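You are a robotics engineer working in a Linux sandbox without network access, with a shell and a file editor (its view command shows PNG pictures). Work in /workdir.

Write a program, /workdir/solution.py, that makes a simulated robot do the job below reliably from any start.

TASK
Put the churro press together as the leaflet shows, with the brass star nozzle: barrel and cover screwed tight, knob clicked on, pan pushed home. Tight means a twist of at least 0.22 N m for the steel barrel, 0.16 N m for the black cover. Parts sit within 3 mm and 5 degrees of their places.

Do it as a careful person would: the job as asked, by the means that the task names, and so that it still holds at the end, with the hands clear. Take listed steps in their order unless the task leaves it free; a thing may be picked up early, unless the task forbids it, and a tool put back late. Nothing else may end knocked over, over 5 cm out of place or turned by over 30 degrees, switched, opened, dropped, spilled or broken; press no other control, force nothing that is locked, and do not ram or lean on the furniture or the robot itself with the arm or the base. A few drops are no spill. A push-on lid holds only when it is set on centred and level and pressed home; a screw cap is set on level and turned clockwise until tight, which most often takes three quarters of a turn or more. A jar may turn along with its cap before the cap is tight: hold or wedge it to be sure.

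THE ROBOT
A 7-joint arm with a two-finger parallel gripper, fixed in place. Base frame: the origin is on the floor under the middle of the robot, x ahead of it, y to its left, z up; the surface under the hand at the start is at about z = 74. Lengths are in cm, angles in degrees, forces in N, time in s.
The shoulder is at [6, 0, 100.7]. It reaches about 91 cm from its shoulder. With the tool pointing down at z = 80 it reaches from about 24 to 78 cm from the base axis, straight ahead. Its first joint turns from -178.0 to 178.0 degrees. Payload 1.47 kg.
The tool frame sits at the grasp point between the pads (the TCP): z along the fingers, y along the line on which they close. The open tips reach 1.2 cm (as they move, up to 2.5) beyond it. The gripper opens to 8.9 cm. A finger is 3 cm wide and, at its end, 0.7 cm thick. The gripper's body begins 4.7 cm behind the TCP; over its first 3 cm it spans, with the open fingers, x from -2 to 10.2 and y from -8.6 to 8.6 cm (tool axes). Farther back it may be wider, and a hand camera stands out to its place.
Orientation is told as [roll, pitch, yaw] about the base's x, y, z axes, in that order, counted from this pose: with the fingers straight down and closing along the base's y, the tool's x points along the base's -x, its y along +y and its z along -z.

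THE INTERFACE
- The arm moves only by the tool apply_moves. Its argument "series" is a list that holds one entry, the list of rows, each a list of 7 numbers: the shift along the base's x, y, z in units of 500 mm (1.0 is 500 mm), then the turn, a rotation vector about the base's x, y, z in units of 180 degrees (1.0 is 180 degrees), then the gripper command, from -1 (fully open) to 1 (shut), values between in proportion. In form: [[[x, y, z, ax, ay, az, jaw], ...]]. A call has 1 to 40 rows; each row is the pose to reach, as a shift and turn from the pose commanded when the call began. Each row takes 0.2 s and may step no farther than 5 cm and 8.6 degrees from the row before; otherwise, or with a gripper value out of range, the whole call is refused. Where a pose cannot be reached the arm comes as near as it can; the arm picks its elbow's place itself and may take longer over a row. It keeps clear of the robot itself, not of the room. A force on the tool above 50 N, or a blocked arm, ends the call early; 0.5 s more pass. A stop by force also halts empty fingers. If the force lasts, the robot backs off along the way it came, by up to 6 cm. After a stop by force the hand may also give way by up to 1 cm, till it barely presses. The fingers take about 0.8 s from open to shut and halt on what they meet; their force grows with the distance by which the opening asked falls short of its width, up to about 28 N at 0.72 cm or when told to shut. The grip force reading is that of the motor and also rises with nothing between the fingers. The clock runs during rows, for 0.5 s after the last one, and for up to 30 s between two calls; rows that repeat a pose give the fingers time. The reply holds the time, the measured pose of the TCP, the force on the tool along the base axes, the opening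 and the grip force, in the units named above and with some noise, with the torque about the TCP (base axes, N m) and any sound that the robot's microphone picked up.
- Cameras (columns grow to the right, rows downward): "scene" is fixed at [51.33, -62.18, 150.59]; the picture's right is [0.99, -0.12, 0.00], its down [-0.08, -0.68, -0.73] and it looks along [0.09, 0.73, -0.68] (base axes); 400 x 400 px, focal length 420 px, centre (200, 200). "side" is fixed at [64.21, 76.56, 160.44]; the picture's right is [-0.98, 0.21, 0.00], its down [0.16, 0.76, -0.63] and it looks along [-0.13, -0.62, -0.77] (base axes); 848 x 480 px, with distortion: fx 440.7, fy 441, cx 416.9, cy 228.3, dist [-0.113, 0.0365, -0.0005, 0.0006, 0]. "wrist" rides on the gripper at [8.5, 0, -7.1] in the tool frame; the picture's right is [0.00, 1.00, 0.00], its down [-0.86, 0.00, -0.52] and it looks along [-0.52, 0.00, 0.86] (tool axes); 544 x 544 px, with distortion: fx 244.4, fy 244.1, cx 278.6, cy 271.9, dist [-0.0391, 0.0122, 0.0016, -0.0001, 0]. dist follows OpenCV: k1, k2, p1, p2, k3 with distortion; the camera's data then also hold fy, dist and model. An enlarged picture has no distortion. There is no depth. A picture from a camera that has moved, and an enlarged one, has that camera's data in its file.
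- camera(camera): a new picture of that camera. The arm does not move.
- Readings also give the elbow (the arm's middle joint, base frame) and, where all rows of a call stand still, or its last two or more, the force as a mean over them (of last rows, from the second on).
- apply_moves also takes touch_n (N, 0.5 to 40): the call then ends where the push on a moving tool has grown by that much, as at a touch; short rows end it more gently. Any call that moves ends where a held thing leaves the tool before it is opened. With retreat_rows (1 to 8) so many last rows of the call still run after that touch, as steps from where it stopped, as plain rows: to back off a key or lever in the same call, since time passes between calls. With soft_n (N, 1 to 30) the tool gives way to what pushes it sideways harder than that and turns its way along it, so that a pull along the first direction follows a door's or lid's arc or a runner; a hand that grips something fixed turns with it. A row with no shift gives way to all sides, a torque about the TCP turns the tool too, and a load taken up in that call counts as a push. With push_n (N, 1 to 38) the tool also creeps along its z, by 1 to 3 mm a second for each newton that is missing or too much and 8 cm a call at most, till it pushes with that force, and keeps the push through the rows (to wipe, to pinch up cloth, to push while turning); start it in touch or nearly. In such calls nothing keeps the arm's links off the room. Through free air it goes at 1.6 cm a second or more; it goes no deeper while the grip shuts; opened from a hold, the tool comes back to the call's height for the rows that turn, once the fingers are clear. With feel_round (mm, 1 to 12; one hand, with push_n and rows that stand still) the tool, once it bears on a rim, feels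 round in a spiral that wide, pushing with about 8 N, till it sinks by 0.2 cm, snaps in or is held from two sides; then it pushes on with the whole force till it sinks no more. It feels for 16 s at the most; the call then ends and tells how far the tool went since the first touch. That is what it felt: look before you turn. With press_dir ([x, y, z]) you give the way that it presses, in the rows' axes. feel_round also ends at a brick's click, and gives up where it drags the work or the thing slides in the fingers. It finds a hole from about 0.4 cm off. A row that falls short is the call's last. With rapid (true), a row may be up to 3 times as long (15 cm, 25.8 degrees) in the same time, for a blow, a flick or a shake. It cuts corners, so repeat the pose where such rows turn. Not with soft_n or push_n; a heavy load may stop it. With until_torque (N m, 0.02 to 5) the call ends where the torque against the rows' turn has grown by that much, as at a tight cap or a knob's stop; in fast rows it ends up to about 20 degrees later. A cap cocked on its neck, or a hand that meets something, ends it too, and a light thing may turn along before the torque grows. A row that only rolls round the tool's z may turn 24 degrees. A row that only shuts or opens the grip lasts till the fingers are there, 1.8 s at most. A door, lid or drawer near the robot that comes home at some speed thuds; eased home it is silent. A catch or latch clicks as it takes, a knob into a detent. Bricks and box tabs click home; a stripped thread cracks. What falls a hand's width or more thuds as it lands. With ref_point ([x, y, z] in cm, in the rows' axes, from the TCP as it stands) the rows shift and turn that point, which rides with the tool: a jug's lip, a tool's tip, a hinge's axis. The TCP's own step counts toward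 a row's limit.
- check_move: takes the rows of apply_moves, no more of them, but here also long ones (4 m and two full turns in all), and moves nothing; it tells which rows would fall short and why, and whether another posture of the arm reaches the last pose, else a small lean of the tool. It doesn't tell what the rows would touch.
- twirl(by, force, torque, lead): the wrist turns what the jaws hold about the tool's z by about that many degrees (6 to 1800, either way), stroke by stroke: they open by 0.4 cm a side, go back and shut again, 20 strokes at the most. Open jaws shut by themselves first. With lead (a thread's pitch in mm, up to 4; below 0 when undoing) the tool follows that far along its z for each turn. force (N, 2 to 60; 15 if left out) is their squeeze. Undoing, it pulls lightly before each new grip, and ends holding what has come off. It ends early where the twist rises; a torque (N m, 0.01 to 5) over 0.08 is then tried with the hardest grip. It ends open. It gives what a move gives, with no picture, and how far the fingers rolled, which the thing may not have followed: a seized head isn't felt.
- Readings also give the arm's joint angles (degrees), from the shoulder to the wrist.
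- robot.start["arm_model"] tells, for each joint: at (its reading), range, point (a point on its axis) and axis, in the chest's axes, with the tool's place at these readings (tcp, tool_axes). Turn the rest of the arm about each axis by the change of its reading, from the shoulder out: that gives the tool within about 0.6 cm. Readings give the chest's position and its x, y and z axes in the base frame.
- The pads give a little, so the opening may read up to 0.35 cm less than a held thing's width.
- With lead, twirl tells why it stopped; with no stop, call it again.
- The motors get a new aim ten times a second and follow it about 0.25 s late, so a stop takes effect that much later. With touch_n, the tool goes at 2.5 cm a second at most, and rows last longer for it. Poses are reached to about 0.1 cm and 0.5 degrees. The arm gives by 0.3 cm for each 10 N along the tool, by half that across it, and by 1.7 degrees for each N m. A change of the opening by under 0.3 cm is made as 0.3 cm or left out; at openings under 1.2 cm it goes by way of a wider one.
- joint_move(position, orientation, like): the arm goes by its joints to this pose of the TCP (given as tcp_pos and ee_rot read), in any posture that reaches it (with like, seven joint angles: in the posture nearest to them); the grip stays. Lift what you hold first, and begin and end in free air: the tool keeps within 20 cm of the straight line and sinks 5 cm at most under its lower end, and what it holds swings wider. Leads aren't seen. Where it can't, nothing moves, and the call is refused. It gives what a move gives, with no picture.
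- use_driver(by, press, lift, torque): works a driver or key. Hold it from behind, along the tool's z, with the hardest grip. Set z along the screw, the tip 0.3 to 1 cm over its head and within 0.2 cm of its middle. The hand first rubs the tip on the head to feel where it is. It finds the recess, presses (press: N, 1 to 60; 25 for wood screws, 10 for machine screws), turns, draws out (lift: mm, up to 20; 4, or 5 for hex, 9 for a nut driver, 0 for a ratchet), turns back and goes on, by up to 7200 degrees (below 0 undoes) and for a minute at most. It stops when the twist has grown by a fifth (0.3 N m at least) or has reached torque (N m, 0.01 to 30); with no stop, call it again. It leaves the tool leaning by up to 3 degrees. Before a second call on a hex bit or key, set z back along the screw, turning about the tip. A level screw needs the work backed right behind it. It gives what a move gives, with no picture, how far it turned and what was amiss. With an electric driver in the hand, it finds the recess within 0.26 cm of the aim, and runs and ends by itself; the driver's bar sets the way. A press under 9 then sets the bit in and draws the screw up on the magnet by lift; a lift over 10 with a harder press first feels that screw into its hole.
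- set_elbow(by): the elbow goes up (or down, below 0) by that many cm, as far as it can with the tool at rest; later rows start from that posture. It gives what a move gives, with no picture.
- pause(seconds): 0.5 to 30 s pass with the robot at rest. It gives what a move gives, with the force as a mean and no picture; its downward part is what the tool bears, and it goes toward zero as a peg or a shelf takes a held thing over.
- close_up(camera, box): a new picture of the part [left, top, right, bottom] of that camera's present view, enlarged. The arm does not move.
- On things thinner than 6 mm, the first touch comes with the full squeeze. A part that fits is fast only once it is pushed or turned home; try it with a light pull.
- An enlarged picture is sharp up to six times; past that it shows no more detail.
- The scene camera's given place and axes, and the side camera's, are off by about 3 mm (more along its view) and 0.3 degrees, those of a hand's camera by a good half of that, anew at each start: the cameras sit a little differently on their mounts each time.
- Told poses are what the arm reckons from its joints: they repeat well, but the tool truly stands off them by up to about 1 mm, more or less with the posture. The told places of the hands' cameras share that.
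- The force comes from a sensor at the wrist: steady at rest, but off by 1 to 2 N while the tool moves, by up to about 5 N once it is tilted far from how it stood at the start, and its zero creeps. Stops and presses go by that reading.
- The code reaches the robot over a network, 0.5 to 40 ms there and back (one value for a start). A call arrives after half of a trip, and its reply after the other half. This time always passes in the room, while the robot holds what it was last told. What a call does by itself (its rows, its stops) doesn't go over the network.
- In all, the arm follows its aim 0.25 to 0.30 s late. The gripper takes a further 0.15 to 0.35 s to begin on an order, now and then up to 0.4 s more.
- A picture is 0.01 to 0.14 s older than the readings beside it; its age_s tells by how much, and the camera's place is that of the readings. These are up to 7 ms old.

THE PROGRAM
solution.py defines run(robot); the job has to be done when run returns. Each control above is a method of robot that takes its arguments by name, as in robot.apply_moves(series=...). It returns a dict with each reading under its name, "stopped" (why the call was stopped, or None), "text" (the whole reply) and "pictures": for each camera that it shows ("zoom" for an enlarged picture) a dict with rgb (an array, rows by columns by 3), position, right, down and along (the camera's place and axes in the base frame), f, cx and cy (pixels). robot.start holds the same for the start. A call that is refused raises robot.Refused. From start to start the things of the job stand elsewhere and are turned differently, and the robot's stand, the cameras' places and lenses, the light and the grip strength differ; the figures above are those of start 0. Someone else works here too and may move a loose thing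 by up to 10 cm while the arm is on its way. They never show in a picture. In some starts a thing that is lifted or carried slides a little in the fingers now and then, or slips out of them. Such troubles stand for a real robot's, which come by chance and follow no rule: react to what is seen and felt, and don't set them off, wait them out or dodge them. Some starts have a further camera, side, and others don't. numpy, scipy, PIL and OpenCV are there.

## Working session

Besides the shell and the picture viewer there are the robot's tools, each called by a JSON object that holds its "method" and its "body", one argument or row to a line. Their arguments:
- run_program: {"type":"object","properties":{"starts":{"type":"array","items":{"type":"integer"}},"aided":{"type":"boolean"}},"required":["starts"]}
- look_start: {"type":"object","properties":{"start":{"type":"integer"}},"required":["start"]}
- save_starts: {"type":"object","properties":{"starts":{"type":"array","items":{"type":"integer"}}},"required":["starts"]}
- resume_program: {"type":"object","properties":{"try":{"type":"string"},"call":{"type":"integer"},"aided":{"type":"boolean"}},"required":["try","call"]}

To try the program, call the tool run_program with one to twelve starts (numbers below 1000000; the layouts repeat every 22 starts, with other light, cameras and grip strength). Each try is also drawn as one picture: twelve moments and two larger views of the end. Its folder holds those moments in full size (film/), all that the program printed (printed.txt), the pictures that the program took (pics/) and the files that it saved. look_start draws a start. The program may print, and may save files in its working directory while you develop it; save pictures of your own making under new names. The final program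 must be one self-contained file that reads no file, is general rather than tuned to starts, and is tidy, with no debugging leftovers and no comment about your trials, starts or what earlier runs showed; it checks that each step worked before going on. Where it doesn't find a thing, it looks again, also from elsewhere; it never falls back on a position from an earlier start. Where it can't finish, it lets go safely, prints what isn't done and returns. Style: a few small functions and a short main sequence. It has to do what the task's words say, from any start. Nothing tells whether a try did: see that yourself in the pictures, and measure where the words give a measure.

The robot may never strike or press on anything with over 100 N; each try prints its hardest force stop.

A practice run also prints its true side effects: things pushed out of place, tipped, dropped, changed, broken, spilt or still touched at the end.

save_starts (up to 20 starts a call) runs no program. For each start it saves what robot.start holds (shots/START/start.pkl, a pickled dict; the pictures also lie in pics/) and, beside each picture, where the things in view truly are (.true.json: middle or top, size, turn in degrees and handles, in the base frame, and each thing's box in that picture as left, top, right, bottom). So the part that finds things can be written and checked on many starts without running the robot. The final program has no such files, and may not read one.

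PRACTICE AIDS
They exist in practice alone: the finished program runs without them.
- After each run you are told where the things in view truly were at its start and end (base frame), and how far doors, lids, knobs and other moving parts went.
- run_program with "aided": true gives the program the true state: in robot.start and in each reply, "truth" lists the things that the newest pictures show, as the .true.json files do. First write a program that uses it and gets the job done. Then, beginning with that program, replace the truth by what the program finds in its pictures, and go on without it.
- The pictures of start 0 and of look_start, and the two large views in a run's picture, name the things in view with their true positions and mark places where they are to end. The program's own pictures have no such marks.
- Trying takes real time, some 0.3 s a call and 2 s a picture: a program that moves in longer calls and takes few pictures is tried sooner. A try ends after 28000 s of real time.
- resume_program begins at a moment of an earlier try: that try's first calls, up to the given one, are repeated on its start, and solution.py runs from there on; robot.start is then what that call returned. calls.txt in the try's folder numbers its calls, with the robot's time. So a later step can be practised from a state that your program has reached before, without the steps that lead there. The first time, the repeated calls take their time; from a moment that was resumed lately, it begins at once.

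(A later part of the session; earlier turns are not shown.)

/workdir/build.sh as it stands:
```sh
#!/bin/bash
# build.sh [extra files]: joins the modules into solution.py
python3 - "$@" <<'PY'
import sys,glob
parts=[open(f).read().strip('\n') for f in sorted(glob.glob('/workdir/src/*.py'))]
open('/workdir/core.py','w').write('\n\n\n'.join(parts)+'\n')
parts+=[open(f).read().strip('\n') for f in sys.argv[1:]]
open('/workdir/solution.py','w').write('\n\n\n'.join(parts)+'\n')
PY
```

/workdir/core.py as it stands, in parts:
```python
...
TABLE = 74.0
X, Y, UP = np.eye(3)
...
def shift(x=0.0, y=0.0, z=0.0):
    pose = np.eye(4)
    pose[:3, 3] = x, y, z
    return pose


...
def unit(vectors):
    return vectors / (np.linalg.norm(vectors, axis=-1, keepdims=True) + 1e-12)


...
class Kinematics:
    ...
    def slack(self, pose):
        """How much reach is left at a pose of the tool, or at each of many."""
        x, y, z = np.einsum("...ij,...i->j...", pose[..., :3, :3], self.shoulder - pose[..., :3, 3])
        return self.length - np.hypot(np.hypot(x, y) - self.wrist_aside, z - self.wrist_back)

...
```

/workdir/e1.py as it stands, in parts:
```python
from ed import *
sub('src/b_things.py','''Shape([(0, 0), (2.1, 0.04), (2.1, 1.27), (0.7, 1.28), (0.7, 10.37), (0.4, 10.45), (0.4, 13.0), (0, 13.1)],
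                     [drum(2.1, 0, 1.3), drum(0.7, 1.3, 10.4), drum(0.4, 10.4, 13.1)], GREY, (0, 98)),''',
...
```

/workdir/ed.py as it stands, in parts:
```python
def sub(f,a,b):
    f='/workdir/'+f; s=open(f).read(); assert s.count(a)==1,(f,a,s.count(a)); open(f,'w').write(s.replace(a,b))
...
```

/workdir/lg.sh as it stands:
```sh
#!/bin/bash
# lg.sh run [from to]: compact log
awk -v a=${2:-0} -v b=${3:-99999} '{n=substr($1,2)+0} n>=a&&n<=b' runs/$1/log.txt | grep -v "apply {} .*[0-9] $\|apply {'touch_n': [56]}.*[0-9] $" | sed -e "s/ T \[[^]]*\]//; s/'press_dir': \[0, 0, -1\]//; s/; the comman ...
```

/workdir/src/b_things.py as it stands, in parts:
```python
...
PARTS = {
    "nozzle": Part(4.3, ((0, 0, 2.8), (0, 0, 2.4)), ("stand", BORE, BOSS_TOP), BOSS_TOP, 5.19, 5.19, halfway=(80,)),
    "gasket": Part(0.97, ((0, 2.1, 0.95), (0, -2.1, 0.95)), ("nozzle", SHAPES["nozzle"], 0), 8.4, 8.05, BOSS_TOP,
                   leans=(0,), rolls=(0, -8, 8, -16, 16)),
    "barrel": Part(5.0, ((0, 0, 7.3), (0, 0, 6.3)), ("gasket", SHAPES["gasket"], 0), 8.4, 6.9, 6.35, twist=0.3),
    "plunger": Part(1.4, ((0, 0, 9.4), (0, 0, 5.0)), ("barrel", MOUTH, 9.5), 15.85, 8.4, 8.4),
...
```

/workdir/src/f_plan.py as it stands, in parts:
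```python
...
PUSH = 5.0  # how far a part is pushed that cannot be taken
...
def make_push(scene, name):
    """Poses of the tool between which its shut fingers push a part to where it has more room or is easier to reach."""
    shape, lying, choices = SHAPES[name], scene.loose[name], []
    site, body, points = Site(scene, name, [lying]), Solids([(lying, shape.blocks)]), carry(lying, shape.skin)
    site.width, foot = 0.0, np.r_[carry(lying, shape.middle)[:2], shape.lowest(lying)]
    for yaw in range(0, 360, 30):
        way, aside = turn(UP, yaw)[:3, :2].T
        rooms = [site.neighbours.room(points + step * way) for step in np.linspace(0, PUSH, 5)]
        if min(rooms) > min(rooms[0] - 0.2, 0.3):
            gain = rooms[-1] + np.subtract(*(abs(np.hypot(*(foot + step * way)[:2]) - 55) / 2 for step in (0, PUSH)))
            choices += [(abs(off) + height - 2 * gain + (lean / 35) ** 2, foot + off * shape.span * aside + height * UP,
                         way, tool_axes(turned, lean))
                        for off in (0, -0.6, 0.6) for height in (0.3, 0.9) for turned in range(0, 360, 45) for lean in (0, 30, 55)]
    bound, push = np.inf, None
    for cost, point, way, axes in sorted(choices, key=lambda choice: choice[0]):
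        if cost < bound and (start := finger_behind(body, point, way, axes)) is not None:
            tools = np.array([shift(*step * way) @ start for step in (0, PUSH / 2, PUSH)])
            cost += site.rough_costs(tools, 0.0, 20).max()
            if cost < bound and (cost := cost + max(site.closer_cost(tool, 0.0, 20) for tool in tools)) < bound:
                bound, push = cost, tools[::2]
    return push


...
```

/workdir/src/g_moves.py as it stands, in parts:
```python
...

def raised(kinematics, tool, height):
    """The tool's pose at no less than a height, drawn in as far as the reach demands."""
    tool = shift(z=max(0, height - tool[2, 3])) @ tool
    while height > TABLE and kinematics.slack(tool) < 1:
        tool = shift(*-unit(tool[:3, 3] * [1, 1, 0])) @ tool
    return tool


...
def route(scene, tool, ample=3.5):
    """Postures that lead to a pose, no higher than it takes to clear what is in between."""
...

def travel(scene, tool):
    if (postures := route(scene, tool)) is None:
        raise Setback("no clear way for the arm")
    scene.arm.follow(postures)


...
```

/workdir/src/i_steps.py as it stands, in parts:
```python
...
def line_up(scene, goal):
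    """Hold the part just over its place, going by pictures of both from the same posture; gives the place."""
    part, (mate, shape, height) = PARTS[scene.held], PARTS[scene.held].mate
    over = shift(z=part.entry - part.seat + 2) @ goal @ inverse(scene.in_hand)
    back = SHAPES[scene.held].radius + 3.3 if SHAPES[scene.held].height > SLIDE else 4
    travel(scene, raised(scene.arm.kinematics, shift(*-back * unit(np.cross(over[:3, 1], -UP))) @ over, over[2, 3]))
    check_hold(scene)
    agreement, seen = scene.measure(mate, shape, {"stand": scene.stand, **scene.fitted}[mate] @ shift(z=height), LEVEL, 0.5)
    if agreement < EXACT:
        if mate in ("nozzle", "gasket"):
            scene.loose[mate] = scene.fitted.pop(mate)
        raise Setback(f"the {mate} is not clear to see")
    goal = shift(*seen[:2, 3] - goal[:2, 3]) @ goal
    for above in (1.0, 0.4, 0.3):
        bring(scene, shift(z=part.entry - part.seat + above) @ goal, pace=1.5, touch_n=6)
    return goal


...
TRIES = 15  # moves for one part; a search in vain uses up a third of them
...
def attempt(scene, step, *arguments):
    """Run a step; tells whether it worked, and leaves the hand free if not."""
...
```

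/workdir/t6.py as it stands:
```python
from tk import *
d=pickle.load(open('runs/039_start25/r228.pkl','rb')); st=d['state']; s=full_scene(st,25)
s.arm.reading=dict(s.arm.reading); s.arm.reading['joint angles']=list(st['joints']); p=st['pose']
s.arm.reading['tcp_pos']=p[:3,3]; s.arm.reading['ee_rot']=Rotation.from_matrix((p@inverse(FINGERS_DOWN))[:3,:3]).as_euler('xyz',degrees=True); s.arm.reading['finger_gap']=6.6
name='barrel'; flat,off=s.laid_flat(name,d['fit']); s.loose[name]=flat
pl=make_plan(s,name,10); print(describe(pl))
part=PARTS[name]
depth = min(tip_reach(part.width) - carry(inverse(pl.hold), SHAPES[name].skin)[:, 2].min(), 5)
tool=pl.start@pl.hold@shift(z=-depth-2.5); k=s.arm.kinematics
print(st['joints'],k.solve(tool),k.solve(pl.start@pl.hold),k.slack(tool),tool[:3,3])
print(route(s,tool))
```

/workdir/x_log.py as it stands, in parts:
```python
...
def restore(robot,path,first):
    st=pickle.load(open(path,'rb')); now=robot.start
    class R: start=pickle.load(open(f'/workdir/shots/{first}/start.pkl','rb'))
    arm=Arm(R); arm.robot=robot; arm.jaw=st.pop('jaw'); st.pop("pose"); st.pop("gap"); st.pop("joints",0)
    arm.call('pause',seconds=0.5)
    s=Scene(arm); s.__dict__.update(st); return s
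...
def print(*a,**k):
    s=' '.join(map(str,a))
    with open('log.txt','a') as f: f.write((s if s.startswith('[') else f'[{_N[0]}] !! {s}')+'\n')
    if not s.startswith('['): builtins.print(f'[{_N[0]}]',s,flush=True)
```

```bash
cd /workdir && cp -r src src_v39 && cat ed.py && python3 - <<'E'
from ed import *
sub('src/g_moves.py','''def raised(kinematics, tool, height):
    """The tool's pose at no less than a height, drawn in as far as the reach demands."""
    tool = shift(z=max(0, height - tool[2, 3])) @ tool
    while height > TABLE and kinematics.slack(tool) < 1:
        tool = shift(*-unit(tool[:3, 3] * [1, 1, 0])) @ tool
    return tool
''','''def drawn_in(kinematics, tool):
    """The tool's pose, as much nearer to the robot as the reach demands."""
    while kinematics.slack(tool) < 0.7:
        tool = shift(*-0.5 * unit(tool[:3, 3] * [1, 1, 0])) @ tool
    return tool


def raised(kinematics, tool, height):
    return drawn_in(kinematics, shift(z=height - tool[2, 3]) @ tool) if height > tool[2, 3] else tool
''')
sub('src/g_moves.py','''def travel(scene, tool):
    if (postures := route(scene, tool)) is None:''','''def travel(scene, tool):
    """Go to a pose in free air, or as near to it as the arm reaches."""
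    if (postures := route(scene, drawn_in(scene.arm.kinematics, tool))) is None:''')
sub('src/i_steps.py','''    travel(scene, raised(scene.arm.kinematics, shift(*-back * unit(np.cross(over[:3, 1], -UP))) @ over, over[2, 3]))''','''    travel(scene, shift(*-back * unit(np.cross(over[:3, 1], -UP))) @ over)''')
sub('src/b_things.py','rolls=(0, -8, 8, -16, 16))','rolls=(0, -8, 8))')
sub('src/f_plan.py','''            gain = rooms[-1] + np.subtract(*(abs(np.hypot(*(foot + step * way)[:2]) - 55) / 2 for step in (0, PUSH)))''','''            gain = rooms[-1] + np.subtract(*((np.hypot(*(foot + step * way)[:2]) - 55) ** 2 / 40 for step in (0, PUSH)))''')
E
cat > x_res.py <<'E'
def run(robot):
    import glob
    cfg=open('/workdir/res.txt').read().split()
    scene=restore(robot,f'/workdir/runs/{cfg[0]}/s{int(cfg[1]):03d}.pkl',int(cfg[0].split('start')[1]))
    _N[0]=int(cfg[1])+1; stop=cfg[2] if len(cfg)>2 else None
    tries = dict.fromkeys(PARTS, 0)
    while (name := next((name for name in PARTS if name not in scene.fitted), None)) and tries[name] < TRIES and name!=stop:
        attempt(scene, move, name, 6 + 2 * tries[name])
        tries[name] += 1 if scene.loose else TRIES / 3
    print('END',list(scene.fitted))
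E
echo "039_start20 98 barrel" > res.txt; ./build.sh x_log.py x_res.py; sed -n 95,101p runs/039_start20/calls.txt | cut -c1-150
```

```text
def sub(f,a,b):
    f='/workdir/'+f; s=open(f).read(); assert s.count(a)==1,(f,a,s.count(a)); open(f,'w').write(s.replace(a,b))
def between(f,a,b,new):
    """replace from the start of a up to (not including) b; b None = end of file"""
    f='/workdir/'+f; s=open(f).read(); assert s.count(a)==1,(f,a,s.count(a)); i=s.index(a); j=len(s) if b is None else s.index(b,i+1)
    open(f,'w').write(s[:i]+new+s[j:])
95 211.4 s apply_moves
96 213.0 s apply_moves
97 214.2 s apply_moves
98 214.2 s close_up
99 215.9 s joint_move
100 217.1 s joint_move
101 218.3 s joint_move
```

```bash
cd /workdir && python3 - <<'E'
from ed import *
sub('src/g_moves.py','''    while kinematics.slack(tool) < 0.7:
        tool = shift(*-0.5 * unit(tool[:3, 3] * [1, 1, 0])) @ tool
    return tool
''','''    nearer = (shift(*-by * unit(tool[:3, 3] * [1, 1, 0])) @ tool for by in np.arange(0, 50, 0.5))
    return next((pose for pose in nearer if kinematics.slack(pose) > 0.7), tool)
''')
E
./build.sh x_log.py x_res.py; python3 t6.py | cut -c1-200
```

```text
cost 18.3 table pick[lean 14 cam 64] put[lean 80 cam -33] tilt 0 tcp [-0.8  0.   6.4] open 6.6
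[ 52.6  31.2   1.   76.6   7.5  67.  -57.7] None [54.18  60.445 -0.162 54.395 -2.249 78.97  -9.614] 0.10386295707324678 [45.006 52.756 84.293]
None
```

{"method": "resume_program", "body": {
  "try": "039_start20",
  "call": 98
}}

```text
start 20: the program ran to its end; ended at 378 s after 107 calls; force stops 0; side effects: none; picture: runs/040_start20/film.png
truly, at the start (base frame, cm): brass star nozzle middle [65.1, 9.1, 76.2], turned -67.0 degrees; orange gasket middle [83.8, 9.9, 74.5], turned -9.0 degrees; white plunger middle [50.3, 2.6, 80.5], turned -107.0 degrees; wooden palm disc middle [54.6, -12.5, 74.7], turned 133.0 degrees; steel drip pan middle [59.8, -32.2, 74.9], turned -105.0 degrees; steel barrel middle [47.4, 21.7, 76.8], turned -131.0 degrees; black cover middle [76.7, -6.4, 74.8], turned 141.0 degrees; red knob middle [79.1, -17.9, 75.1], turned 127.0 degrees
truly, at the end (base frame, cm): brass star nozzle middle [71.1, 10.0, 80.8], turned -51.0 degrees; orange gasket middle [71.1, 10.0, 81.9], turned 60.0 degrees; white plunger middle [50.3, 2.6, 80.5], turned -107.0 degrees; wooden palm disc middle [54.6, -12.5, 74.7], turned 133.0 degrees; steel drip pan middle [59.8, -32.2, 74.9], turned -105.0 degrees; steel barrel middle [47.4, 21.7, 76.8], turned -131.0 degrees; black cover middle [76.7, -6.4, 74.8], turned 141.0 degrees; red knob middle [79.1, -17.9, 75.1], turned 127.0 degrees; plain steel nozzle middle [63.0, 28.2, 76.0], turned -90.0 degrees; nozzle block middle [63.0, 32.0, 75.3], turned -90.0 degrees; leaflet middle [101.0, 3.4, 87.3], turned -95.0 degrees
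[205] END ['nozzle', 'gasket']
```

```bash
cd /workdir && ./lg.sh 040_start20 | cut -c1-200
```

```text
[1] pause {'seconds': 0.5} [71.12 10.02 86.56] F [ 0. -0.2 -0.2] gap 5.88 0.1 
[99] == move gasket cpu 1 t 215.2
[106] inspect gasket 0.81 mid [83.97 9.87 74.49] tilt 0 moved [-0.21 0.42 -0. ] was 0
[106] PLAN gasket NONE
[106] PUSH gasket (array([86.28, 13.68, 77.2 ]), array([83.78, 9.35, 77.2 ]), 30, 0)
[111] apply {'touch_n': 4} [86.21 13.6 77.2 ] F [0.5 0. 0.1] gap 0.0 23.0 
[112] apply {'touch_n': 8} [83.83 9.36 77.2 ] F [0.8 0. 0.1] gap 0.0 22.9 
[113] == move gasket cpu 2 t 238.2
[130] POSTURE [ 6.3 32.78 -1.68 109.98 -0.49 -16.1 1.56] [ 4.5 32.7 2.3 109.8 8.8 -15.8 -8.2]
[137] STUDY gasket 0.80 spot [82.01 6.41 74.49] mid [82.1 6.6 74.38] tilt 0 low -0.12 off 0.12 views 3
[137] PLAN gasket cost 11.5 final False from [82.08 6.59 74.35] tilt 8 pick[lean 8 cam -60] put[lean 0 cam 42] goal [40. 36. 73.99] tcp [ 0. -2.1 3.01] open 2.6
[143] measure gasket 1.07 at [82.08 6.61 73.99] d [-0.02 0.01 -0. ] 
[148] apply {'touch_n': 15} [79.82 5.34 80.01] F [ 0.1 -0.3 -0.3] gap 0.88 27.8 
[155] measure gasket held 0.60 at [40.53 35.97 77.85] d [0.41 0.36 0.13] turn [-2.05 -1.17 -0.01]
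[156] SLID? gasket 1.06 d [0.06 0.14 0.34] turn [-7.26 -0.38 -0. ]
[157] apply {'touch_n': 4} [41.46 34.18 77.81] F [ 0. -0.6 -0.1] gap 0.84 27.9 
[158] apply {'touch_n': 3} [41.47 34.17 76.98] F [-0.4 -0.3 0.3] gap 0.84 28.2 TOUCH
[160] == move gasket cpu 12 t 310.0
[173] STUDY gasket 0.81 spot [40. 36. 74.49] mid [40.06 35.9 74.37] tilt 0 low -0.12 off 0.12 views 3
[173] PLAN gasket cost 1.8 final True from [40.06 35.9 73.99] tilt 0 pick[lean 0 cam 45] put[lean 0 cam 15] goal [71.15 9.99 82.05] tcp [0. 2.1 3.01] open 2.6
[178] measure gasket 1.05 at [40.07 35.91 73.99] d [ 0. 0.01 -0. ] turn [ 0. -0. 0.07]
[183] apply {'touch_n': 15} [38.6 37.41 80.02] F [ 0.3 -0.1 -0.1] gap 0.84 27.6 
[183] == fit gasket cpu 20 t 346.5
[189] measure gasket held 0.98 at [67.48 8.9 84.39] d [0.11 0.1 0.03] turn [-0.2 -0.13 -0. ]
[190] measure nozzle 1.04 at [71.12 9.96 79.19] d [-0.04 -0.03 0. ] turn [ 0. -0. -0.03]
[194] apply {'touch_n': 4} [70.53 12.04 85.19] F [ 0.2 -0.3 -0.5] gap 0.8 28.1 TOUCH
[194] set_on foot [ 0. -0.03 8.15]
[199] apply {'touch_n': 3} [71.24 10.01 85.62] F [-0.1 -0.1 0.5] gap 3.84 0.1 TOUCH
[200] apply {'push_n': 10, } [71.34 9.99 85.29] F [-2.9 -0.3 10. ] gap 3.88 0.7 
[201] apply {'push_n': 20, } [71.32 9.99 84.79] F [-9.7 -1.2 20.1] gap 3.96 3.8 
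[202] apply {} [71.14 9.96 86.12] F [ 0.2 -0.3 -0.2] gap 3.84 0.0 the held thing left the tool
[205] measure gasket 1.02 at [71.27 9.98 81.37] d [ 0.11 -0.01 -0.02] turn [ 0.02 -0.57 -0. ]
[205] !! END ['nozzle', 'gasket']
```

```bash
cd /workdir && ./build.sh x_log.py
```

```text
(no output)
```

{"method": "run_program", "body": {
  "starts": [26,27,28,29,30,31,32,33,34,35,36,37]
}}

```text
start 26: the program ran to its end; ended at 782 s after 378 calls; force stops 0; side effects: none; picture: runs/041_start26/film.png
truly, at the start (base frame, cm): brass star nozzle middle [60.3, 29.3, 75.6], turned 57.0 degrees; orange gasket middle [74.0, 3.2, 74.5], turned -47.0 degrees; white plunger middle [81.1, 25.8, 80.5], turned -134.0 degrees; wooden palm disc middle [52.5, 9.7, 74.7], turned 170.0 degrees; steel drip pan middle [56.4, -2.8, 74.9], turned 149.0 degrees; steel barrel middle [73.4, 43.0, 76.8], turned -8.0 degrees; black cover middle [74.5, -16.4, 74.8], turned -74.0 degrees; red knob middle [70.8, 9.9, 75.1], turned -3.0 degrees; plain steel nozzle middle [58.0, 38.2, 76.0], turned -90.0 degrees; nozzle block middle [58.0, 42.0, 75.3], turned -90.0 degrees
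truly, at the end (base frame, cm): brass star nozzle middle [66.0, 20.0, 80.8], turned 0.0 degrees; orange gasket middle [66.1, 20.0, 81.9], turned -35.0 degrees; white plunger middle [66.0, 20.0, 88.9], turned -134.0 degrees; wooden palm disc middle [66.0, 20.0, 93.6], turned 139.0 degrees; steel drip pan middle [64.0, 20.0, 75.5], turned -91.0 degrees; steel barrel middle [66.0, 20.0, 85.1], turned -163.0 degrees; black cover middle [66.0, 20.0, 89.6], turned -38.0 degrees; red knob middle [66.0, 20.0, 95.5], turned 86.0 degrees; plain steel nozzle middle [58.0, 38.2, 76.0], turned -90.0 degrees; nozzle block middle [58.0, 42.0, 75.3], turned -90.0 degrees
[378] The churro press is put together.

start 27: the program ran to its end; ended at 812 s after 379 calls; force stops 0; side effects: none; picture: runs/041_start27/film.png
truly, at the start (base frame, cm): brass star nozzle middle [38.0, 13.3, 75.6], turned 3.0 degrees; orange gasket middle [67.1, -8.8, 74.5], turned 107.0 degrees; white plunger middle [77.7, -17.6, 80.5], turned -34.0 degrees; wooden palm disc middle [52.2, -6.3, 74.7], turned 114.0 degrees; steel drip pan middle [56.6, -32.5, 74.9], turned 86.0 degrees; steel barrel middle [74.1, 17.3, 76.8], turned -38.0 degrees; black cover middle [77.2, -6.4, 74.8], turned 11.0 degrees; red knob middle [59.0, -19.2, 75.1], turned 76.0 degrees; plain steel nozzle middle [58.0, 23.2, 76.0], turned -90.0 degrees; nozzle block middle [58.0, 27.0, 75.3], turned -90.0 degrees
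truly, at the end (base frame, cm): brass star nozzle middle [66.0, 4.9, 80.8], turned -10.0 degrees; orange gasket middle [66.0, 4.9, 81.9], turned 107.0 degrees; white plunger middle [66.0, 5.0, 88.9], turned -19.0 degrees; wooden palm disc middle [66.0, 5.0, 93.6], turned 70.0 degrees; steel drip pan middle [64.0, 5.0, 75.5], turned -90.0 degrees; steel barrel middle [66.0, 5.0, 85.1], turned 79.0 degrees; black cover middle [66.0, 5.0, 89.6], turned -6.0 degrees; red knob middle [66.0, 5.0, 95.5], turned 91.0 degrees; plain steel nozzle middle [58.0, 23.2, 76.0], turned -90.0 degrees; nozzle block middle [58.0, 27.0, 75.3], turned -90.0 degrees
[379] The churro press is put together.

start 28: the program ran to its end; ended at 958 s after 446 calls; force stops 0; side effects: none; picture: runs/041_start28/film.png
truly, at the start (base frame, cm): brass star nozzle middle [59.5, 6.4, 76.2], turned -152.0 degrees; orange gasket middle [73.4, 18.9, 74.5], turned -154.0 degrees; white plunger middle [66.4, -12.7, 80.5], turned -144.0 degrees; wooden palm disc middle [75.9, 9.2, 74.7], turned 78.0 degrees; steel drip pan middle [78.6, -32.7, 74.9], turned 104.0 degrees; steel barrel middle [69.2, 35.0, 76.8], turned 62.0 degrees; black cover middle [57.1, -7.5, 74.8], turned 108.0 degrees; red knob middle [74.3, -21.0, 75.1], turned -136.0 degrees; plain steel nozzle middle [58.0, 23.2, 76.0], turned -90.0 degrees; nozzle block middle [58.0, 27.0, 75.3], turned -90.0 degrees
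truly, at the end (base frame, cm): brass star nozzle middle [66.0, 5.0, 80.8], turned -149.0 degrees; orange gasket middle [66.1, 5.0, 81.9], turned -169.0 degrees; white plunger middle [66.0, 5.0, 88.9], turned -129.0 degrees; wooden palm disc middle [66.0, 5.0, 93.6], turned 47.0 degrees; steel drip pan middle [64.0, 5.0, 75.5], turned 90.0 degrees; steel barrel middle [66.0, 5.0, 85.1], turned 154.0 degrees; black cover middle [66.0, 5.0, 89.6], turned 172.0 degrees; red knob middle [66.0, 5.0, 95.5], turned -121.0 degrees; plain steel nozzle middle [58.0, 23.2, 76.0], turned -90.0 degrees; nozzle block middle [58.0, 27.0, 75.3], turned -90.0 degrees
[446] The churro press is put together.

start 29: the program ran to its end; ended at 865 s after 437 calls; force stops 0; side effects: none; picture: runs/041_start29/film.png
truly, at the start (base frame, cm): brass star nozzle middle [57.3, 39.6, 75.6], turned -38.0 degrees; orange gasket middle [47.2, 25.1, 74.5], turned -72.0 degrees; white plunger middle [69.6, -15.9, 80.5], turned 61.0 degrees; wooden palm disc middle [69.8, -24.5, 74.7], turned -138.0 degrees; steel drip pan middle [55.7, -34.1, 74.9], turned 46.0 degrees; steel barrel middle [74.4, 23.9, 76.8], turned 56.0 degrees; black cover middle [66.5, -39.2, 74.8], turned 100.0 degrees; red knob middle [52.8, -20.8, 75.1], turned 59.0 degrees
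truly, at the end (base frame, cm): brass star nozzle middle [65.9, 0.0, 80.8], turned -67.0 degrees; orange gasket middle [66.0, 0.0, 81.9], turned -106.0 degrees; white plunger middle [66.0, 0.0, 88.9], turned 76.0 degrees; wooden palm disc middle [66.1, 0.0, 93.6], turned -124.0 degrees; steel drip pan middle [64.0, 0.0, 75.5], turned 89.0 degrees; steel barrel middle [66.0, 0.0, 85.1], turned 165.0 degrees; black cover middle [66.0, 0.0, 89.6], turned 149.0 degrees; red knob middle [66.0, 0.0, 95.5], turned 75.0 degrees; plain steel nozzle middle [58.0, 18.2, 76.0], turned -90.0 degrees; nozzle block middle [58.0, 22.0, 75.3], turned -90.0 degrees
[437] The churro press is put together.

start 30: the program ran to its end; ended at 997 s after 478 calls; force stops 0; side effects: none; picture: runs/041_start30/film.png
truly, at the start (base frame, cm): brass star nozzle middle [65.1, 14.1, 76.2], turned 178.0 degrees; orange gasket middle [79.4, 1.0, 74.5], turned 22.0 degrees; white plunger middle [69.4, -17.3, 80.5], turned 110.0 degrees; wooden palm disc middle [54.9, 25.0, 74.7], turned 86.0 degrees; steel drip pan middle [67.7, 0.9, 74.9], turned 100.0 degrees; steel barrel middle [78.7, 39.1, 76.8], turned 149.0 degrees; black cover middle [49.3, 10.6, 74.8], turned -110.0 degrees; red knob middle [55.1, -13.0, 75.1], turned -88.0 degrees
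truly, at the end (base frame, cm): brass star nozzle middle [71.0, 14.9, 80.8], turned -168.0 degrees; orange gasket middle [71.0, 14.9, 81.9], turned -22.0 degrees; white plunger middle [71.0, 15.0, 88.9], turned 139.0 degrees; wooden palm disc middle [71.0, 15.0, 93.6], turned 31.0 degrees; steel drip pan middle [69.0, 15.0, 75.5], turned 90.0 degrees; steel barrel middle [71.0, 15.0, 85.1], turned -48.0 degrees; black cover middle [71.0, 15.0, 89.6], turned 21.0 degrees; red knob middle [71.0, 15.0, 95.5], turned -88.0 degrees; plain steel nozzle middle [63.0, 33.2, 76.0], turned -90.0 degrees; nozzle block middle [63.0, 37.0, 75.3], turned -90.0 degrees
[252] Setback: the arm was stopped on its way: the held thing left the tool; the commanded pose is now the measured one.
[313] Setback: the fingers missed the disc.
[424] Setback: the arm was stopped on its way: the held thing left the tool; the commanded pose is now the measured one.
[478] The churro press is put together.

start 31: the program ran to its end; ended at 714 s after 338 calls; force stops 0; side effects: none; picture: runs/041_start31/film.png
truly, at the start (base frame, cm): brass star nozzle middle [65.4, 10.5, 75.5], turned 11.0 degrees; orange gasket middle [68.7, 2.2, 74.5], turned 171.0 degrees; white plunger middle [74.4, -24.7, 80.5], turned -177.0 degrees; wooden palm disc middle [54.8, 0.6, 74.7], turned -64.0 degrees; steel drip pan middle [43.6, -4.7, 74.9], turned -56.0 degrees; steel barrel middle [68.8, 57.8, 76.8], turned -172.0 degrees; black cover middle [75.6, 11.8, 74.8], turned -100.0 degrees; red knob middle [48.1, -18.5, 75.1], turned 109.0 degrees; plain steel nozzle middle [58.0, 38.2, 76.0], turned -90.0 degrees; nozzle block middle [58.0, 42.0, 75.3], turned -90.0 degrees
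truly, at the end (base frame, cm): brass star nozzle middle [65.9, 19.9, 80.8], turned -47.0 degrees; orange gasket middle [66.0, 20.0, 81.9], turned -164.0 degrees; white plunger middle [66.0, 20.0, 88.9], turned -147.0 degrees; wooden palm disc middle [66.1, 20.0, 93.6], turned -50.0 degrees; steel drip pan middle [64.0, 20.0, 75.5], turned 90.0 degrees; steel barrel middle [66.0, 20.0, 85.1], turned -65.0 degrees; black cover middle [66.0, 20.0, 89.6], turned -19.0 degrees; red knob middle [66.0, 20.0, 95.5], turned 140.0 degrees; plain steel nozzle middle [58.0, 38.2, 76.0], turned -90.0 degrees; nozzle block middle [58.0, 42.0, 75.3], turned -90.0 degrees
[338] The churro press is put together.

start 32: the program ran to its end; ended at 803 s after 524 calls; force stops 0; side effects: none; picture: runs/041_start32/film.png
truly, at the start (base frame, cm): brass star nozzle middle [55.5, 11.0, 76.2], turned 86.0 degrees; orange gasket middle [72.4, 36.3, 74.5], turned 148.0 degrees; white plunger middle [65.3, -4.4, 80.5], turned 19.0 degrees; wooden palm disc middle [71.9, -20.8, 74.7], turned 170.0 degrees; steel drip pan middle [54.1, -15.2, 74.9], turned -16.0 degrees; steel barrel middle [63.8, 49.0, 76.8], turned -165.0 degrees; black cover middle [45.6, 0.7, 74.8], turned 17.0 degrees; red knob middle [47.1, 10.2, 75.1], turned 38.0 degrees; plain steel nozzle middle [58.0, 28.2, 76.0], turned -90.0 degrees
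truly, at the end (base frame, cm): brass star nozzle middle [66.0, 10.1, 80.8], turned 82.0 degrees; orange gasket middle [66.0, 10.0, 82.2], turned 129.0 degrees; white plunger middle [65.3, -4.4, 80.5], turned 19.0 degrees; wooden palm disc middle [71.9, -20.8, 74.7], turned 170.0 degrees; steel drip pan middle [54.1, -15.2, 74.9], turned -16.0 degrees; steel barrel middle [63.8, 49.0, 76.8], turned -165.0 degrees; black cover middle [45.6, 0.7, 74.8], turned 17.0 degrees; red knob middle [47.1, 10.2, 75.1], turned 38.0 degrees; plain steel nozzle middle [58.0, 28.2, 76.0], turned -90.0 degrees; nozzle block middle [58.0, 32.0, 75.3], turned -90.0 degrees
[79] Setback: the fingers missed the gasket.
[115] Setback: the fingers missed the gasket.
[157] Setback: the gasket has slipped.
[209] Setback: the gasket does not go home.
[237] Setback: the fingers missed the gasket.
[265] Setback: the fingers missed the gasket.
[293] Setback: the fingers missed the gasket.
[321] Setback: the fingers missed the gasket.
[348] Setback: the fingers missed the gasket.
[376] Setback: the fingers missed the gasket.
[404] Setback: the fingers missed the gasket.
[433] Setback: the fingers missed the gasket.
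[461] Setback: the fingers missed the gasket.
[490] Setback: the fingers missed the gasket.
[518] Setback: the fingers missed the gasket.
[524] Not done: gasket, barrel, plunger, cover, disc, knob, pan.

start 33: the program ran to its end; ended at 780 s after 375 calls; force stops 0; side effects: none; picture: runs/041_start33/film.png
truly, at the start (base frame, cm): brass star nozzle middle [48.6, 34.3, 75.6], turned 25.0 degrees; orange gasket middle [76.1, 18.6, 74.5], turned -154.0 degrees; white plunger middle [62.5, -17.9, 80.5], turned -118.0 degrees; wooden palm disc middle [43.4, 1.7, 74.7], turned -170.0 degrees; steel drip pan middle [67.2, -25.9, 74.9], turned 98.0 degrees; steel barrel middle [72.0, 34.7, 76.8], turned 105.0 degrees; black cover middle [65.6, -5.1, 74.8], turned 107.0 degrees; red knob middle [77.0, -2.4, 75.1], turned -104.0 degrees
truly, at the end (base frame, cm): brass star nozzle middle [65.9, 10.0, 80.8], turned 13.0 degrees; orange gasket middle [66.0, 9.9, 81.9], turned 150.0 degrees; white plunger middle [66.0, 10.0, 88.9], turned -87.0 degrees; wooden palm disc middle [66.0, 10.0, 93.6], turned -154.0 degrees; steel drip pan middle [64.0, 9.9, 75.5], turned 90.0 degrees; steel barrel middle [66.0, 10.0, 85.1], turned 131.0 degrees; black cover middle [66.0, 10.0, 89.6], turned 113.0 degrees; red knob middle [66.0, 10.0, 95.5], turned -88.0 degrees; plain steel nozzle middle [58.0, 28.2, 76.0], turned -90.0 degrees; nozzle block middle [58.0, 32.0, 75.3], turned -90.0 degrees
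[210] Setback: the cover is not where it was.
[375] The churro press is put together.

start 34: the program ran to its end; ended at 835 s after 424 calls; force stops 0; side effects: none; picture: runs/041_start34/film.png
truly, at the start (base frame, cm): brass star nozzle middle [81.3, 26.5, 75.6], turned 179.0 degrees; orange gasket middle [46.6, 6.3, 74.5], turned -65.0 degrees; white plunger middle [71.2, 19.9, 80.5], turned 155.0 degrees; wooden palm disc middle [44.4, -7.2, 74.7], turned 4.0 degrees; steel drip pan middle [70.7, -30.0, 74.9], turned -179.0 degrees; steel barrel middle [51.0, 35.6, 76.8], turned 97.0 degrees; black cover middle [71.6, -17.2, 74.8], turned 143.0 degrees; red knob middle [57.1, -21.1, 75.1], turned 10.0 degrees; plain steel nozzle middle [58.0, 18.2, 76.0], turned -90.0 degrees; nozzle block middle [58.0, 22.0, 75.3], turned -90.0 degrees
truly, at the end (base frame, cm): brass star nozzle middle [65.9, 0.0, 80.8], turned 148.0 degrees; orange gasket middle [65.9, 0.0, 81.9], turned -66.0 degrees; white plunger middle [66.0, 0.0, 88.9], turned 140.0 degrees; wooden palm disc middle [66.1, 0.0, 93.6], turned 18.0 degrees; steel drip pan middle [64.0, 0.0, 75.5], turned -90.0 degrees; steel barrel middle [66.0, 0.0, 85.1], turned -149.0 degrees; black cover middle [66.0, 0.0, 89.6], turned 162.0 degrees; red knob middle [66.0, 0.0, 95.5], turned 24.0 degrees; plain steel nozzle middle [58.0, 18.2, 76.0], turned -90.0 degrees; nozzle block middle [58.0, 22.0, 75.3], turned -90.0 degrees
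[160] Setback: the barrel is not where it was.
[424] The churro press is put together.

start 35: the program ran to its end; ended at 673 s after 329 calls; force stops 0; side effects: none; picture: runs/041_start35/film.png
truly, at the start (base frame, cm): brass star nozzle middle [42.9, 9.8, 75.6], turned -113.0 degrees; orange gasket middle [57.9, -2.4, 74.5], turned 171.0 degrees; white plunger middle [80.8, 11.1, 80.5], turned -83.0 degrees; wooden palm disc middle [61.1, -30.5, 74.7], turned 72.0 degrees; steel drip pan middle [68.8, -6.8, 74.9], turned 16.0 degrees; steel barrel middle [61.1, 49.7, 76.8], turned -169.0 degrees; black cover middle [59.9, -15.7, 74.8], turned 89.0 degrees; red knob middle [60.4, -9.7, 75.1], turned 30.0 degrees
truly, at the end (base frame, cm): brass star nozzle middle [66.0, 10.0, 80.8], turned -115.0 degrees; orange gasket middle [66.0, 10.0, 81.9], turned 165.0 degrees; white plunger middle [66.0, 10.0, 88.9], turned -83.0 degrees; wooden palm disc middle [66.0, 10.0, 93.6], turned 117.0 degrees; steel drip pan middle [64.0, 10.0, 75.5], turned -90.0 degrees; steel barrel middle [66.0, 10.0, 85.1], turned -62.0 degrees; black cover middle [66.0, 10.0, 89.6], turned 171.0 degrees; red knob middle [66.0, 10.0, 95.5], turned 64.0 degrees; plain steel nozzle middle [58.0, 28.2, 76.0], turned -90.0 degrees; nozzle block middle [58.0, 32.0, 75.3], turned -90.0 degrees
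[329] The churro press is put together.

start 36: the program ran to its end; ended at 1002 s after 500 calls; force stops 0; side effects: none; picture: runs/041_start36/film.png
truly, at the start (base frame, cm): brass star nozzle middle [83.7, 32.0, 75.6], turned -26.0 degrees; orange gasket middle [78.8, 7.0, 74.5], turned -43.0 degrees; white plunger middle [63.0, -5.9, 80.5], turned 143.0 degrees; wooden palm disc middle [75.4, -5.0, 74.7], turned 34.0 degrees; steel drip pan middle [70.4, -19.4, 74.9], turned 60.0 degrees; steel barrel middle [38.3, 15.6, 76.8], turned 19.0 degrees; black cover middle [55.3, -23.1, 74.8], turned -94.0 degrees; red knob middle [49.1, 1.7, 75.1], turned 9.0 degrees
truly, at the end (base frame, cm): brass star nozzle middle [66.0, 10.0, 80.8], turned -68.0 degrees; orange gasket middle [66.0, 10.0, 81.9], turned -88.0 degrees; white plunger middle [66.0, 9.9, 88.9], turned 158.0 degrees; wooden palm disc middle [66.0, 9.9, 93.6], turned 54.0 degrees; steel drip pan middle [64.0, 10.0, 75.5], turned 90.0 degrees; steel barrel middle [66.0, 10.0, 85.1], turned 7.0 degrees; black cover middle [66.0, 10.0, 89.6], turned -43.0 degrees; red knob middle [66.0, 9.9, 95.5], turned 25.0 degrees; plain steel nozzle middle [58.0, 28.2, 76.0], turned -90.0 degrees; nozzle block middle [58.0, 32.0, 75.3], turned -90.0 degrees
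[83] Setback: the arm was stopped on its way: the held thing left the tool; the commanded pose is now the measured one.
[113] Setback: the nozzle has slipped out.
[216] Setback: the arm was stopped on its way: the held thing left the tool; the commanded pose is now the measured one.
[447] Setback: the arm was stopped on its way: the held thing left the tool; the commanded pose is now the measured one.
[500] The churro press is put together.

start 37: the program ran to its end; ended at 785 s after 371 calls; force stops 0; side effects: none; picture: runs/041_start37/film.png
truly, at the start (base frame, cm): brass star nozzle middle [67.2, 34.0, 75.6], turned 180.0 degrees; orange gasket middle [45.2, 10.0, 74.5], turned -122.0 degrees; white plunger middle [46.3, -20.7, 80.5], turned -60.0 degrees; wooden palm disc middle [61.9, -20.2, 74.7], turned 79.0 degrees; steel drip pan middle [75.4, -17.6, 74.9], turned -62.0 degrees; steel barrel middle [76.0, 43.3, 76.8], turned 4.0 degrees; black cover middle [47.6, 0.5, 74.8], turned -73.0 degrees; red knob middle [52.6, -19.2, 75.1], turned -70.0 degrees; plain steel nozzle middle [58.0, 28.2, 76.0], turned -90.0 degrees; nozzle block middle [58.0, 32.0, 75.3], turned -90.0 degrees
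truly, at the end (base frame, cm): brass star nozzle middle [66.0, 10.0, 80.8], turned 166.0 degrees; orange gasket middle [66.0, 10.0, 81.9], turned -123.0 degrees; white plunger middle [66.0, 10.0, 88.9], turned -16.0 degrees; wooden palm disc middle [66.1, 10.0, 93.6], turned 109.0 degrees; steel drip pan middle [64.0, 10.0, 75.5], turned -90.0 degrees; steel barrel middle [66.0, 10.0, 85.1], turned 174.0 degrees; black cover middle [66.0, 10.0, 89.6], turned -59.0 degrees; red knob middle [66.0, 10.0, 95.5], turned -39.0 degrees; plain steel nozzle middle [58.0, 28.2, 76.0], turned -90.0 degrees; nozzle block middle [58.0, 32.0, 75.3], turned -90.0 degrees
[371] The churro press is put together.
```

```bash
cd /workdir && ./lg.sh 041_start32 55 300 | grep -v POSTURE | cut -c1-200
```

```text
[57] measure nozzle 1.03 at [65.85 10.19 79.06] d [ 0.02 -0.04 -0.13] turn [-0.05 -0.93 -0.05]
[57] == move gasket cpu 32 t 97.7
[66] inspect gasket 0.50 mid [72.03 36.52 74.49] tilt 0 moved [-0.14 0.11 -0. ] was 0
[66] PLAN gasket cost 8.7 final False from [72.01 36.52 74.35] tilt 8 pick[lean 8 cam 90] put[lean 0 cam 36] goal [44. 32. 73.99] tcp [0. 2.1 3.01] open 2.6
[73] measure gasket 0.69 at [72.04 36.54 73.99] d [ 0. 0.01 -0. ] 
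[79] !! Setback: the fingers missed the gasket.
[80] pause {'seconds': 1.5} [68.97 36.5 80.97] F [-0.3 0.2 -0.6] gap 2.61 0.2 
[80] == move gasket cpu 33 t 127.7
[103] STUDY gasket 0.83 spot [72.04 36.54 74.49] mid [72.41 36.57 74.23] tilt 0 low -0.26 off 0.26 views 3
[103] PLAN gasket cost 10.8 final False from [72.39 36.55 74.35] tilt 8 pick[lean 8 cam -45] put[lean 0 cam 36] goal [44. 32. 73.99] tcp [ 0. -2.1 3.01] open 2.6
[109] measure gasket 0.75 at [72.41 36.56 73.99] d [-0. -0.01 -0. ] 
[113] apply {} [70.72 34.67 77.18] F [-0.3 -0.1 0.8] gap 0.0 21.0 the held thing left the tool
[115] !! Setback: the fingers missed the gasket.
[116] pause {'seconds': 1.5} [70.34 34.28 81.06] F [-0.2 -0.1 0. ] gap 2.61 0.1 
[116] == move gasket cpu 42 t 184.2
[138] STUDY gasket 0.85 spot [72.41 36.56 74.49] mid [73.68 36.35 74.23] tilt 0 low -0.26 off 0.26 views 3
[138] PLAN gasket cost 13.1 final False from [73.66 36.33 74.35] tilt 8 pick[lean 8 cam 120] put[lean 0 cam 66] goal [44. 32. 73.99] tcp [0. 2.1 3.01] open 2.6
[146] measure gasket 0.71 at [73.62 36.31 73.99] d [-0.07 -0.03 0. ] 
[151] apply {'touch_n': 15} [71.45 35.11 80.09] F [-0.6 -0.5 0.2] gap 0.84 28.0 
[157] !! Setback: the gasket has slipped.
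[158] pause {'seconds': 1.5} [42.13 32.86 81.09] F [-0.5 -0.4 0.1] gap 0.33 24.6 
[159] measure gasket held 0.58 at [43.41 31.72 78.1 ] d [-0.54 -0.45 -0.13] turn [ 0.36 0.58 -0. ]
[160] SLID? gasket 0.71 d [-1.17 -0.19 0.55] turn [ 2.96 -18.07 -0.26]
[161] apply {'touch_n': 15} [42.08 32.83 84.11] F [-0.9 -0.5 0.4] gap 0.33 25.0 
[164] apply {'touch_n': 4} [42.1 30.42 77.98] F [-0.5 -0.5 0.3] gap 0.33 24.4 
[165] apply {'touch_n': 3} [42.06 30.33 77.6 ] F [-0.8 -0.7 0.4] gap 0.33 24.8 TOUCH
[168] pause {'seconds': 1.5} [41.84 30.18 79.96] F [-0.7 -0.5 0.5] gap 2.61 0.2 
[168] == move gasket cpu 51 t 264.2
[181] STUDY gasket 0.81 spot [44. 32. 74.84] mid [44.89 31.2 74.23] tilt 0 low -0.26 off 0.26 views 3
[181] PLAN gasket cost 1.8 final True from [44.89 31.2 73.99] tilt 0 pick[lean 0 cam 0] put[lean 0 cam 15] goal [65.81 10.22 82.05] tcp [0. 2.1 3.01] open 2.6
[186] measure gasket 0.83 at [44.89 31.28 73.99] d [ 0.01 0.08 -0. ] turn [ 0. -0. 0.03]
[191] apply {'touch_n': 15} [44.96 33.35 79.99] F [-0.7 -0.6 -0.2] gap 0.93 27.7 
[191] == fit gasket cpu 60 t 301.1
[196] measure gasket held 1.02 at [61.74 9.21 84.35] d [-0.18 -0.12 0.1 ] turn [-0.62 -0.49 -0. ]
[197] measure nozzle 1.03 at [65.88 10.22 79.19] d [ 0.07 -0.01 -0. ] 
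[201] apply {'touch_n': 4} [65.61 12.14 85.33] F [-1.1 -0.7 0.6] gap 0.84 28.1 TOUCH
[202] apply {'push_n': 6, , 'feel_round': 3} [65.3 12.57 84.78] F [-0.1 -1.3 0.6] gap 0.84 28.1 went: [-0.34, 0.42, -0.54] | SANK
[202] set_on foot [-0.18 0.22 7.82]
[207] apply {'touch_n': 3} [65.84 10.18 85.79] F [-0.6 -1.3 2. ] gap 3.84 0.5 TOUCH
[209] !! Setback: the gasket does not go home.
[210] pause {'seconds': 1.5} [65.8 10.22 88.69] F [-0.5 -0.5 0.4] gap 6.03 0.1 
[210] == move gasket cpu 60 t 336.3
[226] STUDY gasket 0.72 spot [65.62 10.48 82.32] mid [65.73 10.38 82.17] tilt 12 low 7.15 off 7.64 views 3
[226] PLAN gasket cost 18.8 final False from [65.74 10.33 82.04] tilt 4 pick[lean 4 cam 13] put[lean 0 cam 34] goal [44. 30. 73.99] tcp [ 0. -2.1 3.21] open 2.6
[231] measure gasket 1.02 at [65.71 10.32 81.77] d [-0.05 0.04 0.09] turn [-0.22 -0.21 0.36]
[235] apply {} [66.06 8.61 85.26] F [-1.3 0.3 -0.9] gap 0.0 21.9 the held thing left the tool
[237] !! Setback: the fingers missed the gasket.
[238] pause {'seconds': 1.5} [65.98 8.86 89.22] F [-0.5 -0.6 0.3] gap 2.61 0.0 
[238] == move gasket cpu 69 t 377.8
[254] STUDY gasket 0.74 spot [65.68 10.42 82.26] mid [65.84 9.95 82.26] tilt 15 low 7.13 off 7.86 views 3
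[254] PLAN gasket cost 20.6 final False from [65.86 10.01 82.14] tilt 7 pick[lean 7 cam -13] put[lean 0 cam 79] goal [44. 30. 73.99] tcp [0. 2.1 3.21] open 2.6
[259] measure gasket 1.01 at [65.82 10.09 81.88] d [-0.06 0.02 0.1 ] turn [-0.02 0.15 0.42]
[265] !! Setback: the fingers missed the gasket.
[266] pause {'seconds': 1.5} [66. 11.17 89.6 ] F [ 0. -0.4 0.1] gap 2.61 0.0 
[266] == move gasket cpu 77 t 418.6
[282] STUDY gasket 0.74 spot [65.79 9.96 82.36] mid [65.87 10.16 82.16] tilt 12 low 7.17 off 7.61 views 3
[282] PLAN gasket cost 23.4 final False from [65.88 10.21 82.03] tilt 4 pick[lean 4 cam -13] put[lean 0 cam 4] goal [44. 30. 73.99] tcp [ 0. -2.1 3.21] open 2.6
[287] measure gasket 1.06 at [65.81 10.31 81.78] d [-0.08 0.04 0.11] turn [0. 0.25 0.55]
[293] !! Setback: the fingers missed the gasket.
[294] pause {'seconds': 1.5} [65.38 7.69 89.18] F [ 0.2 -0.9 -0.1] gap 2.61 0.1 
[294] == move gasket cpu 86 t 459.8
```

```bash
cd /workdir && awk '{n=substr($1,2)+0} n>=70&&n<=80' runs/041_start32/log.txt | cut -c1-200;  awk '{n=substr($1,2)+0} n>=228&&n<=238' runs/041_start32/log.txt | cut -c1-200; grep -h CAL runs/041_start*/log.txt
```

```text
[73]   measure gasket  0.69 at [72.04 36.54 73.99] d [ 0.    0.01 -0.  ] turn [0.   0.   0.04]
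[74] apply {'touch_n': 5} [69.35 36.55 78.16] F [-0.1 -0.1 -0.5] T [ 0.   -0.02  0.01] gap 2.61 0.1 
[75] apply {'touch_n': 5} [69.4  36.5  77.53] F [-0.5  0.  -0.3] T [-0.01 -0.07  0.  ] gap 2.61 0.1 
[76] apply {'touch_n': 5} [69.48 36.54 77.06] F [-0.3 -0.1 -0.1] T [ 0.01 -0.05 -0.01] gap 2.61 0.0 
[77] apply {} [69.49 36.59 77.21] F [0.  0.4 2.4] T [ 0.   -0.01  0.  ] gap 0.0 22.7 
[78] apply {} [69.5  36.57 77.  ] F [-0.5 -0.1 -0.4] T [ 0.01 -0.07  0.  ] gap 2.61 0.0 
[79] !! Setback: the fingers missed the gasket.
[80] pause {'seconds': 1.5} [68.97 36.5  80.97] F [-0.3  0.2 -0.6] T [-0.03 -0.05  0.  ] gap 2.61 0.2 
[80] == move gasket cpu 33 t 127.7
[231]   measure gasket  1.02 at [65.71 10.32 81.77] d [-0.05  0.04  0.09] turn [-0.22 -0.21  0.36]
[232] apply {'touch_n': 5} [66.04  8.61 86.53] F [-0.4 -0.5  0.4] T [ 0.07 -0.05 -0.01] gap 2.61 0.1 
[233] apply {'touch_n': 5} [66.07  8.61 86.  ] F [-0.4 -0.4  0.2] T [ 0.06 -0.05  0.  ] gap 2.61 0.0 
[234] apply {'touch_n': 5} [66.17  8.61 85.48] F [-0.3 -0.7  0.2] T [ 0.11 -0.02  0.  ] gap 2.61 0.1 
[235] apply {} [66.06  8.61 85.26] F [-1.3  0.3 -0.9] T [ 0.11  0.04 -0.01] gap 0.0 21.9 stopped in row 3: the held thing left the tool; the commanded pose is now the measured one
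[236] apply {} [66.05  8.61 85.25] F [-0.5 -0.6  0.2] T [ 0.09 -0.04 -0.01] gap 2.61 0.2 
[237] !! Setback: the fingers missed the gasket.
[238] pause {'seconds': 1.5} [65.98  8.86 89.22] F [-0.5 -0.6  0.3] T [ 0.1  -0.06  0.  ] gap 2.61 0.0 
[238] == move gasket cpu 69 t 377.8
[33] CAL [-0.01  0.03 -0.15] [ 0.06  0.05 -0.02] [65.9  19.83 74.  ] -0.93 leaflet [88.65 10.22]
[29] CAL [-0.03 -0.09  0.06] [ 0.05 -0.07 -0.01] [65.92  5.09 74.  ] -0.19 leaflet [87.29  1.66]
[53] CAL [ 0.    0.03 -0.06] [ 0.14 -0.   -0.02] [65.83  5.06 74.  ] -0.11 leaflet [84.03  8.04]
[30] CAL [ 0.04 -0.01 -0.21] [-0.02  0.05  0.  ] [66.03 -0.11 74.  ] 0.01 leaflet [84. -2.]
[54] CAL [0.11 0.13 0.13] [ 0.02 -0.07  0.  ] [71.05 14.86 74.  ] -0.13 leaflet [86.74 13.47]
[30] CAL [ 0.05  0.09 -0.08] [ 0.15 -0.05 -0.01] [65.84 19.89 74.  ] 0.18 leaflet [81.36 17.64]
[31] CAL [ 0.12  0.05 -0.5 ] [ 0.15  0.17 -0.04] [65.81 10.22 74.  ] -0.13 leaflet [82.11 16.87]
[32] CAL [ 0.03 -0.02  0.28] [-0.05 -0.06  0.01] [66.22 10.08 74.  ] 0.09 leaflet [87.59  0.73]
[30] CAL [-0.01  0.03 -0.2 ] [-0.04 -0.01 -0.01] [66.02  0.03 74.  ] -0.14 leaflet [87.45 11.31]
[31] CAL [ 0.06  0.19 -0.03] [-0.02 -0.19 -0.02] [65.99 10.16 74.  ] -0.02 leaflet [86.46 -1.05]
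[31] CAL [ 0.01 -0.09  0.19] [ 0.03  0.02 -0.01] [66.08  9.88 74.  ] -0.07 leaflet [86.51  0.47]
[29] CAL [-0.01  0.13 -0.36] [-0.02 -0.03  0.01] [66.06 10.04 74.  ] 0.08 leaflet [87.14  9.89]
```

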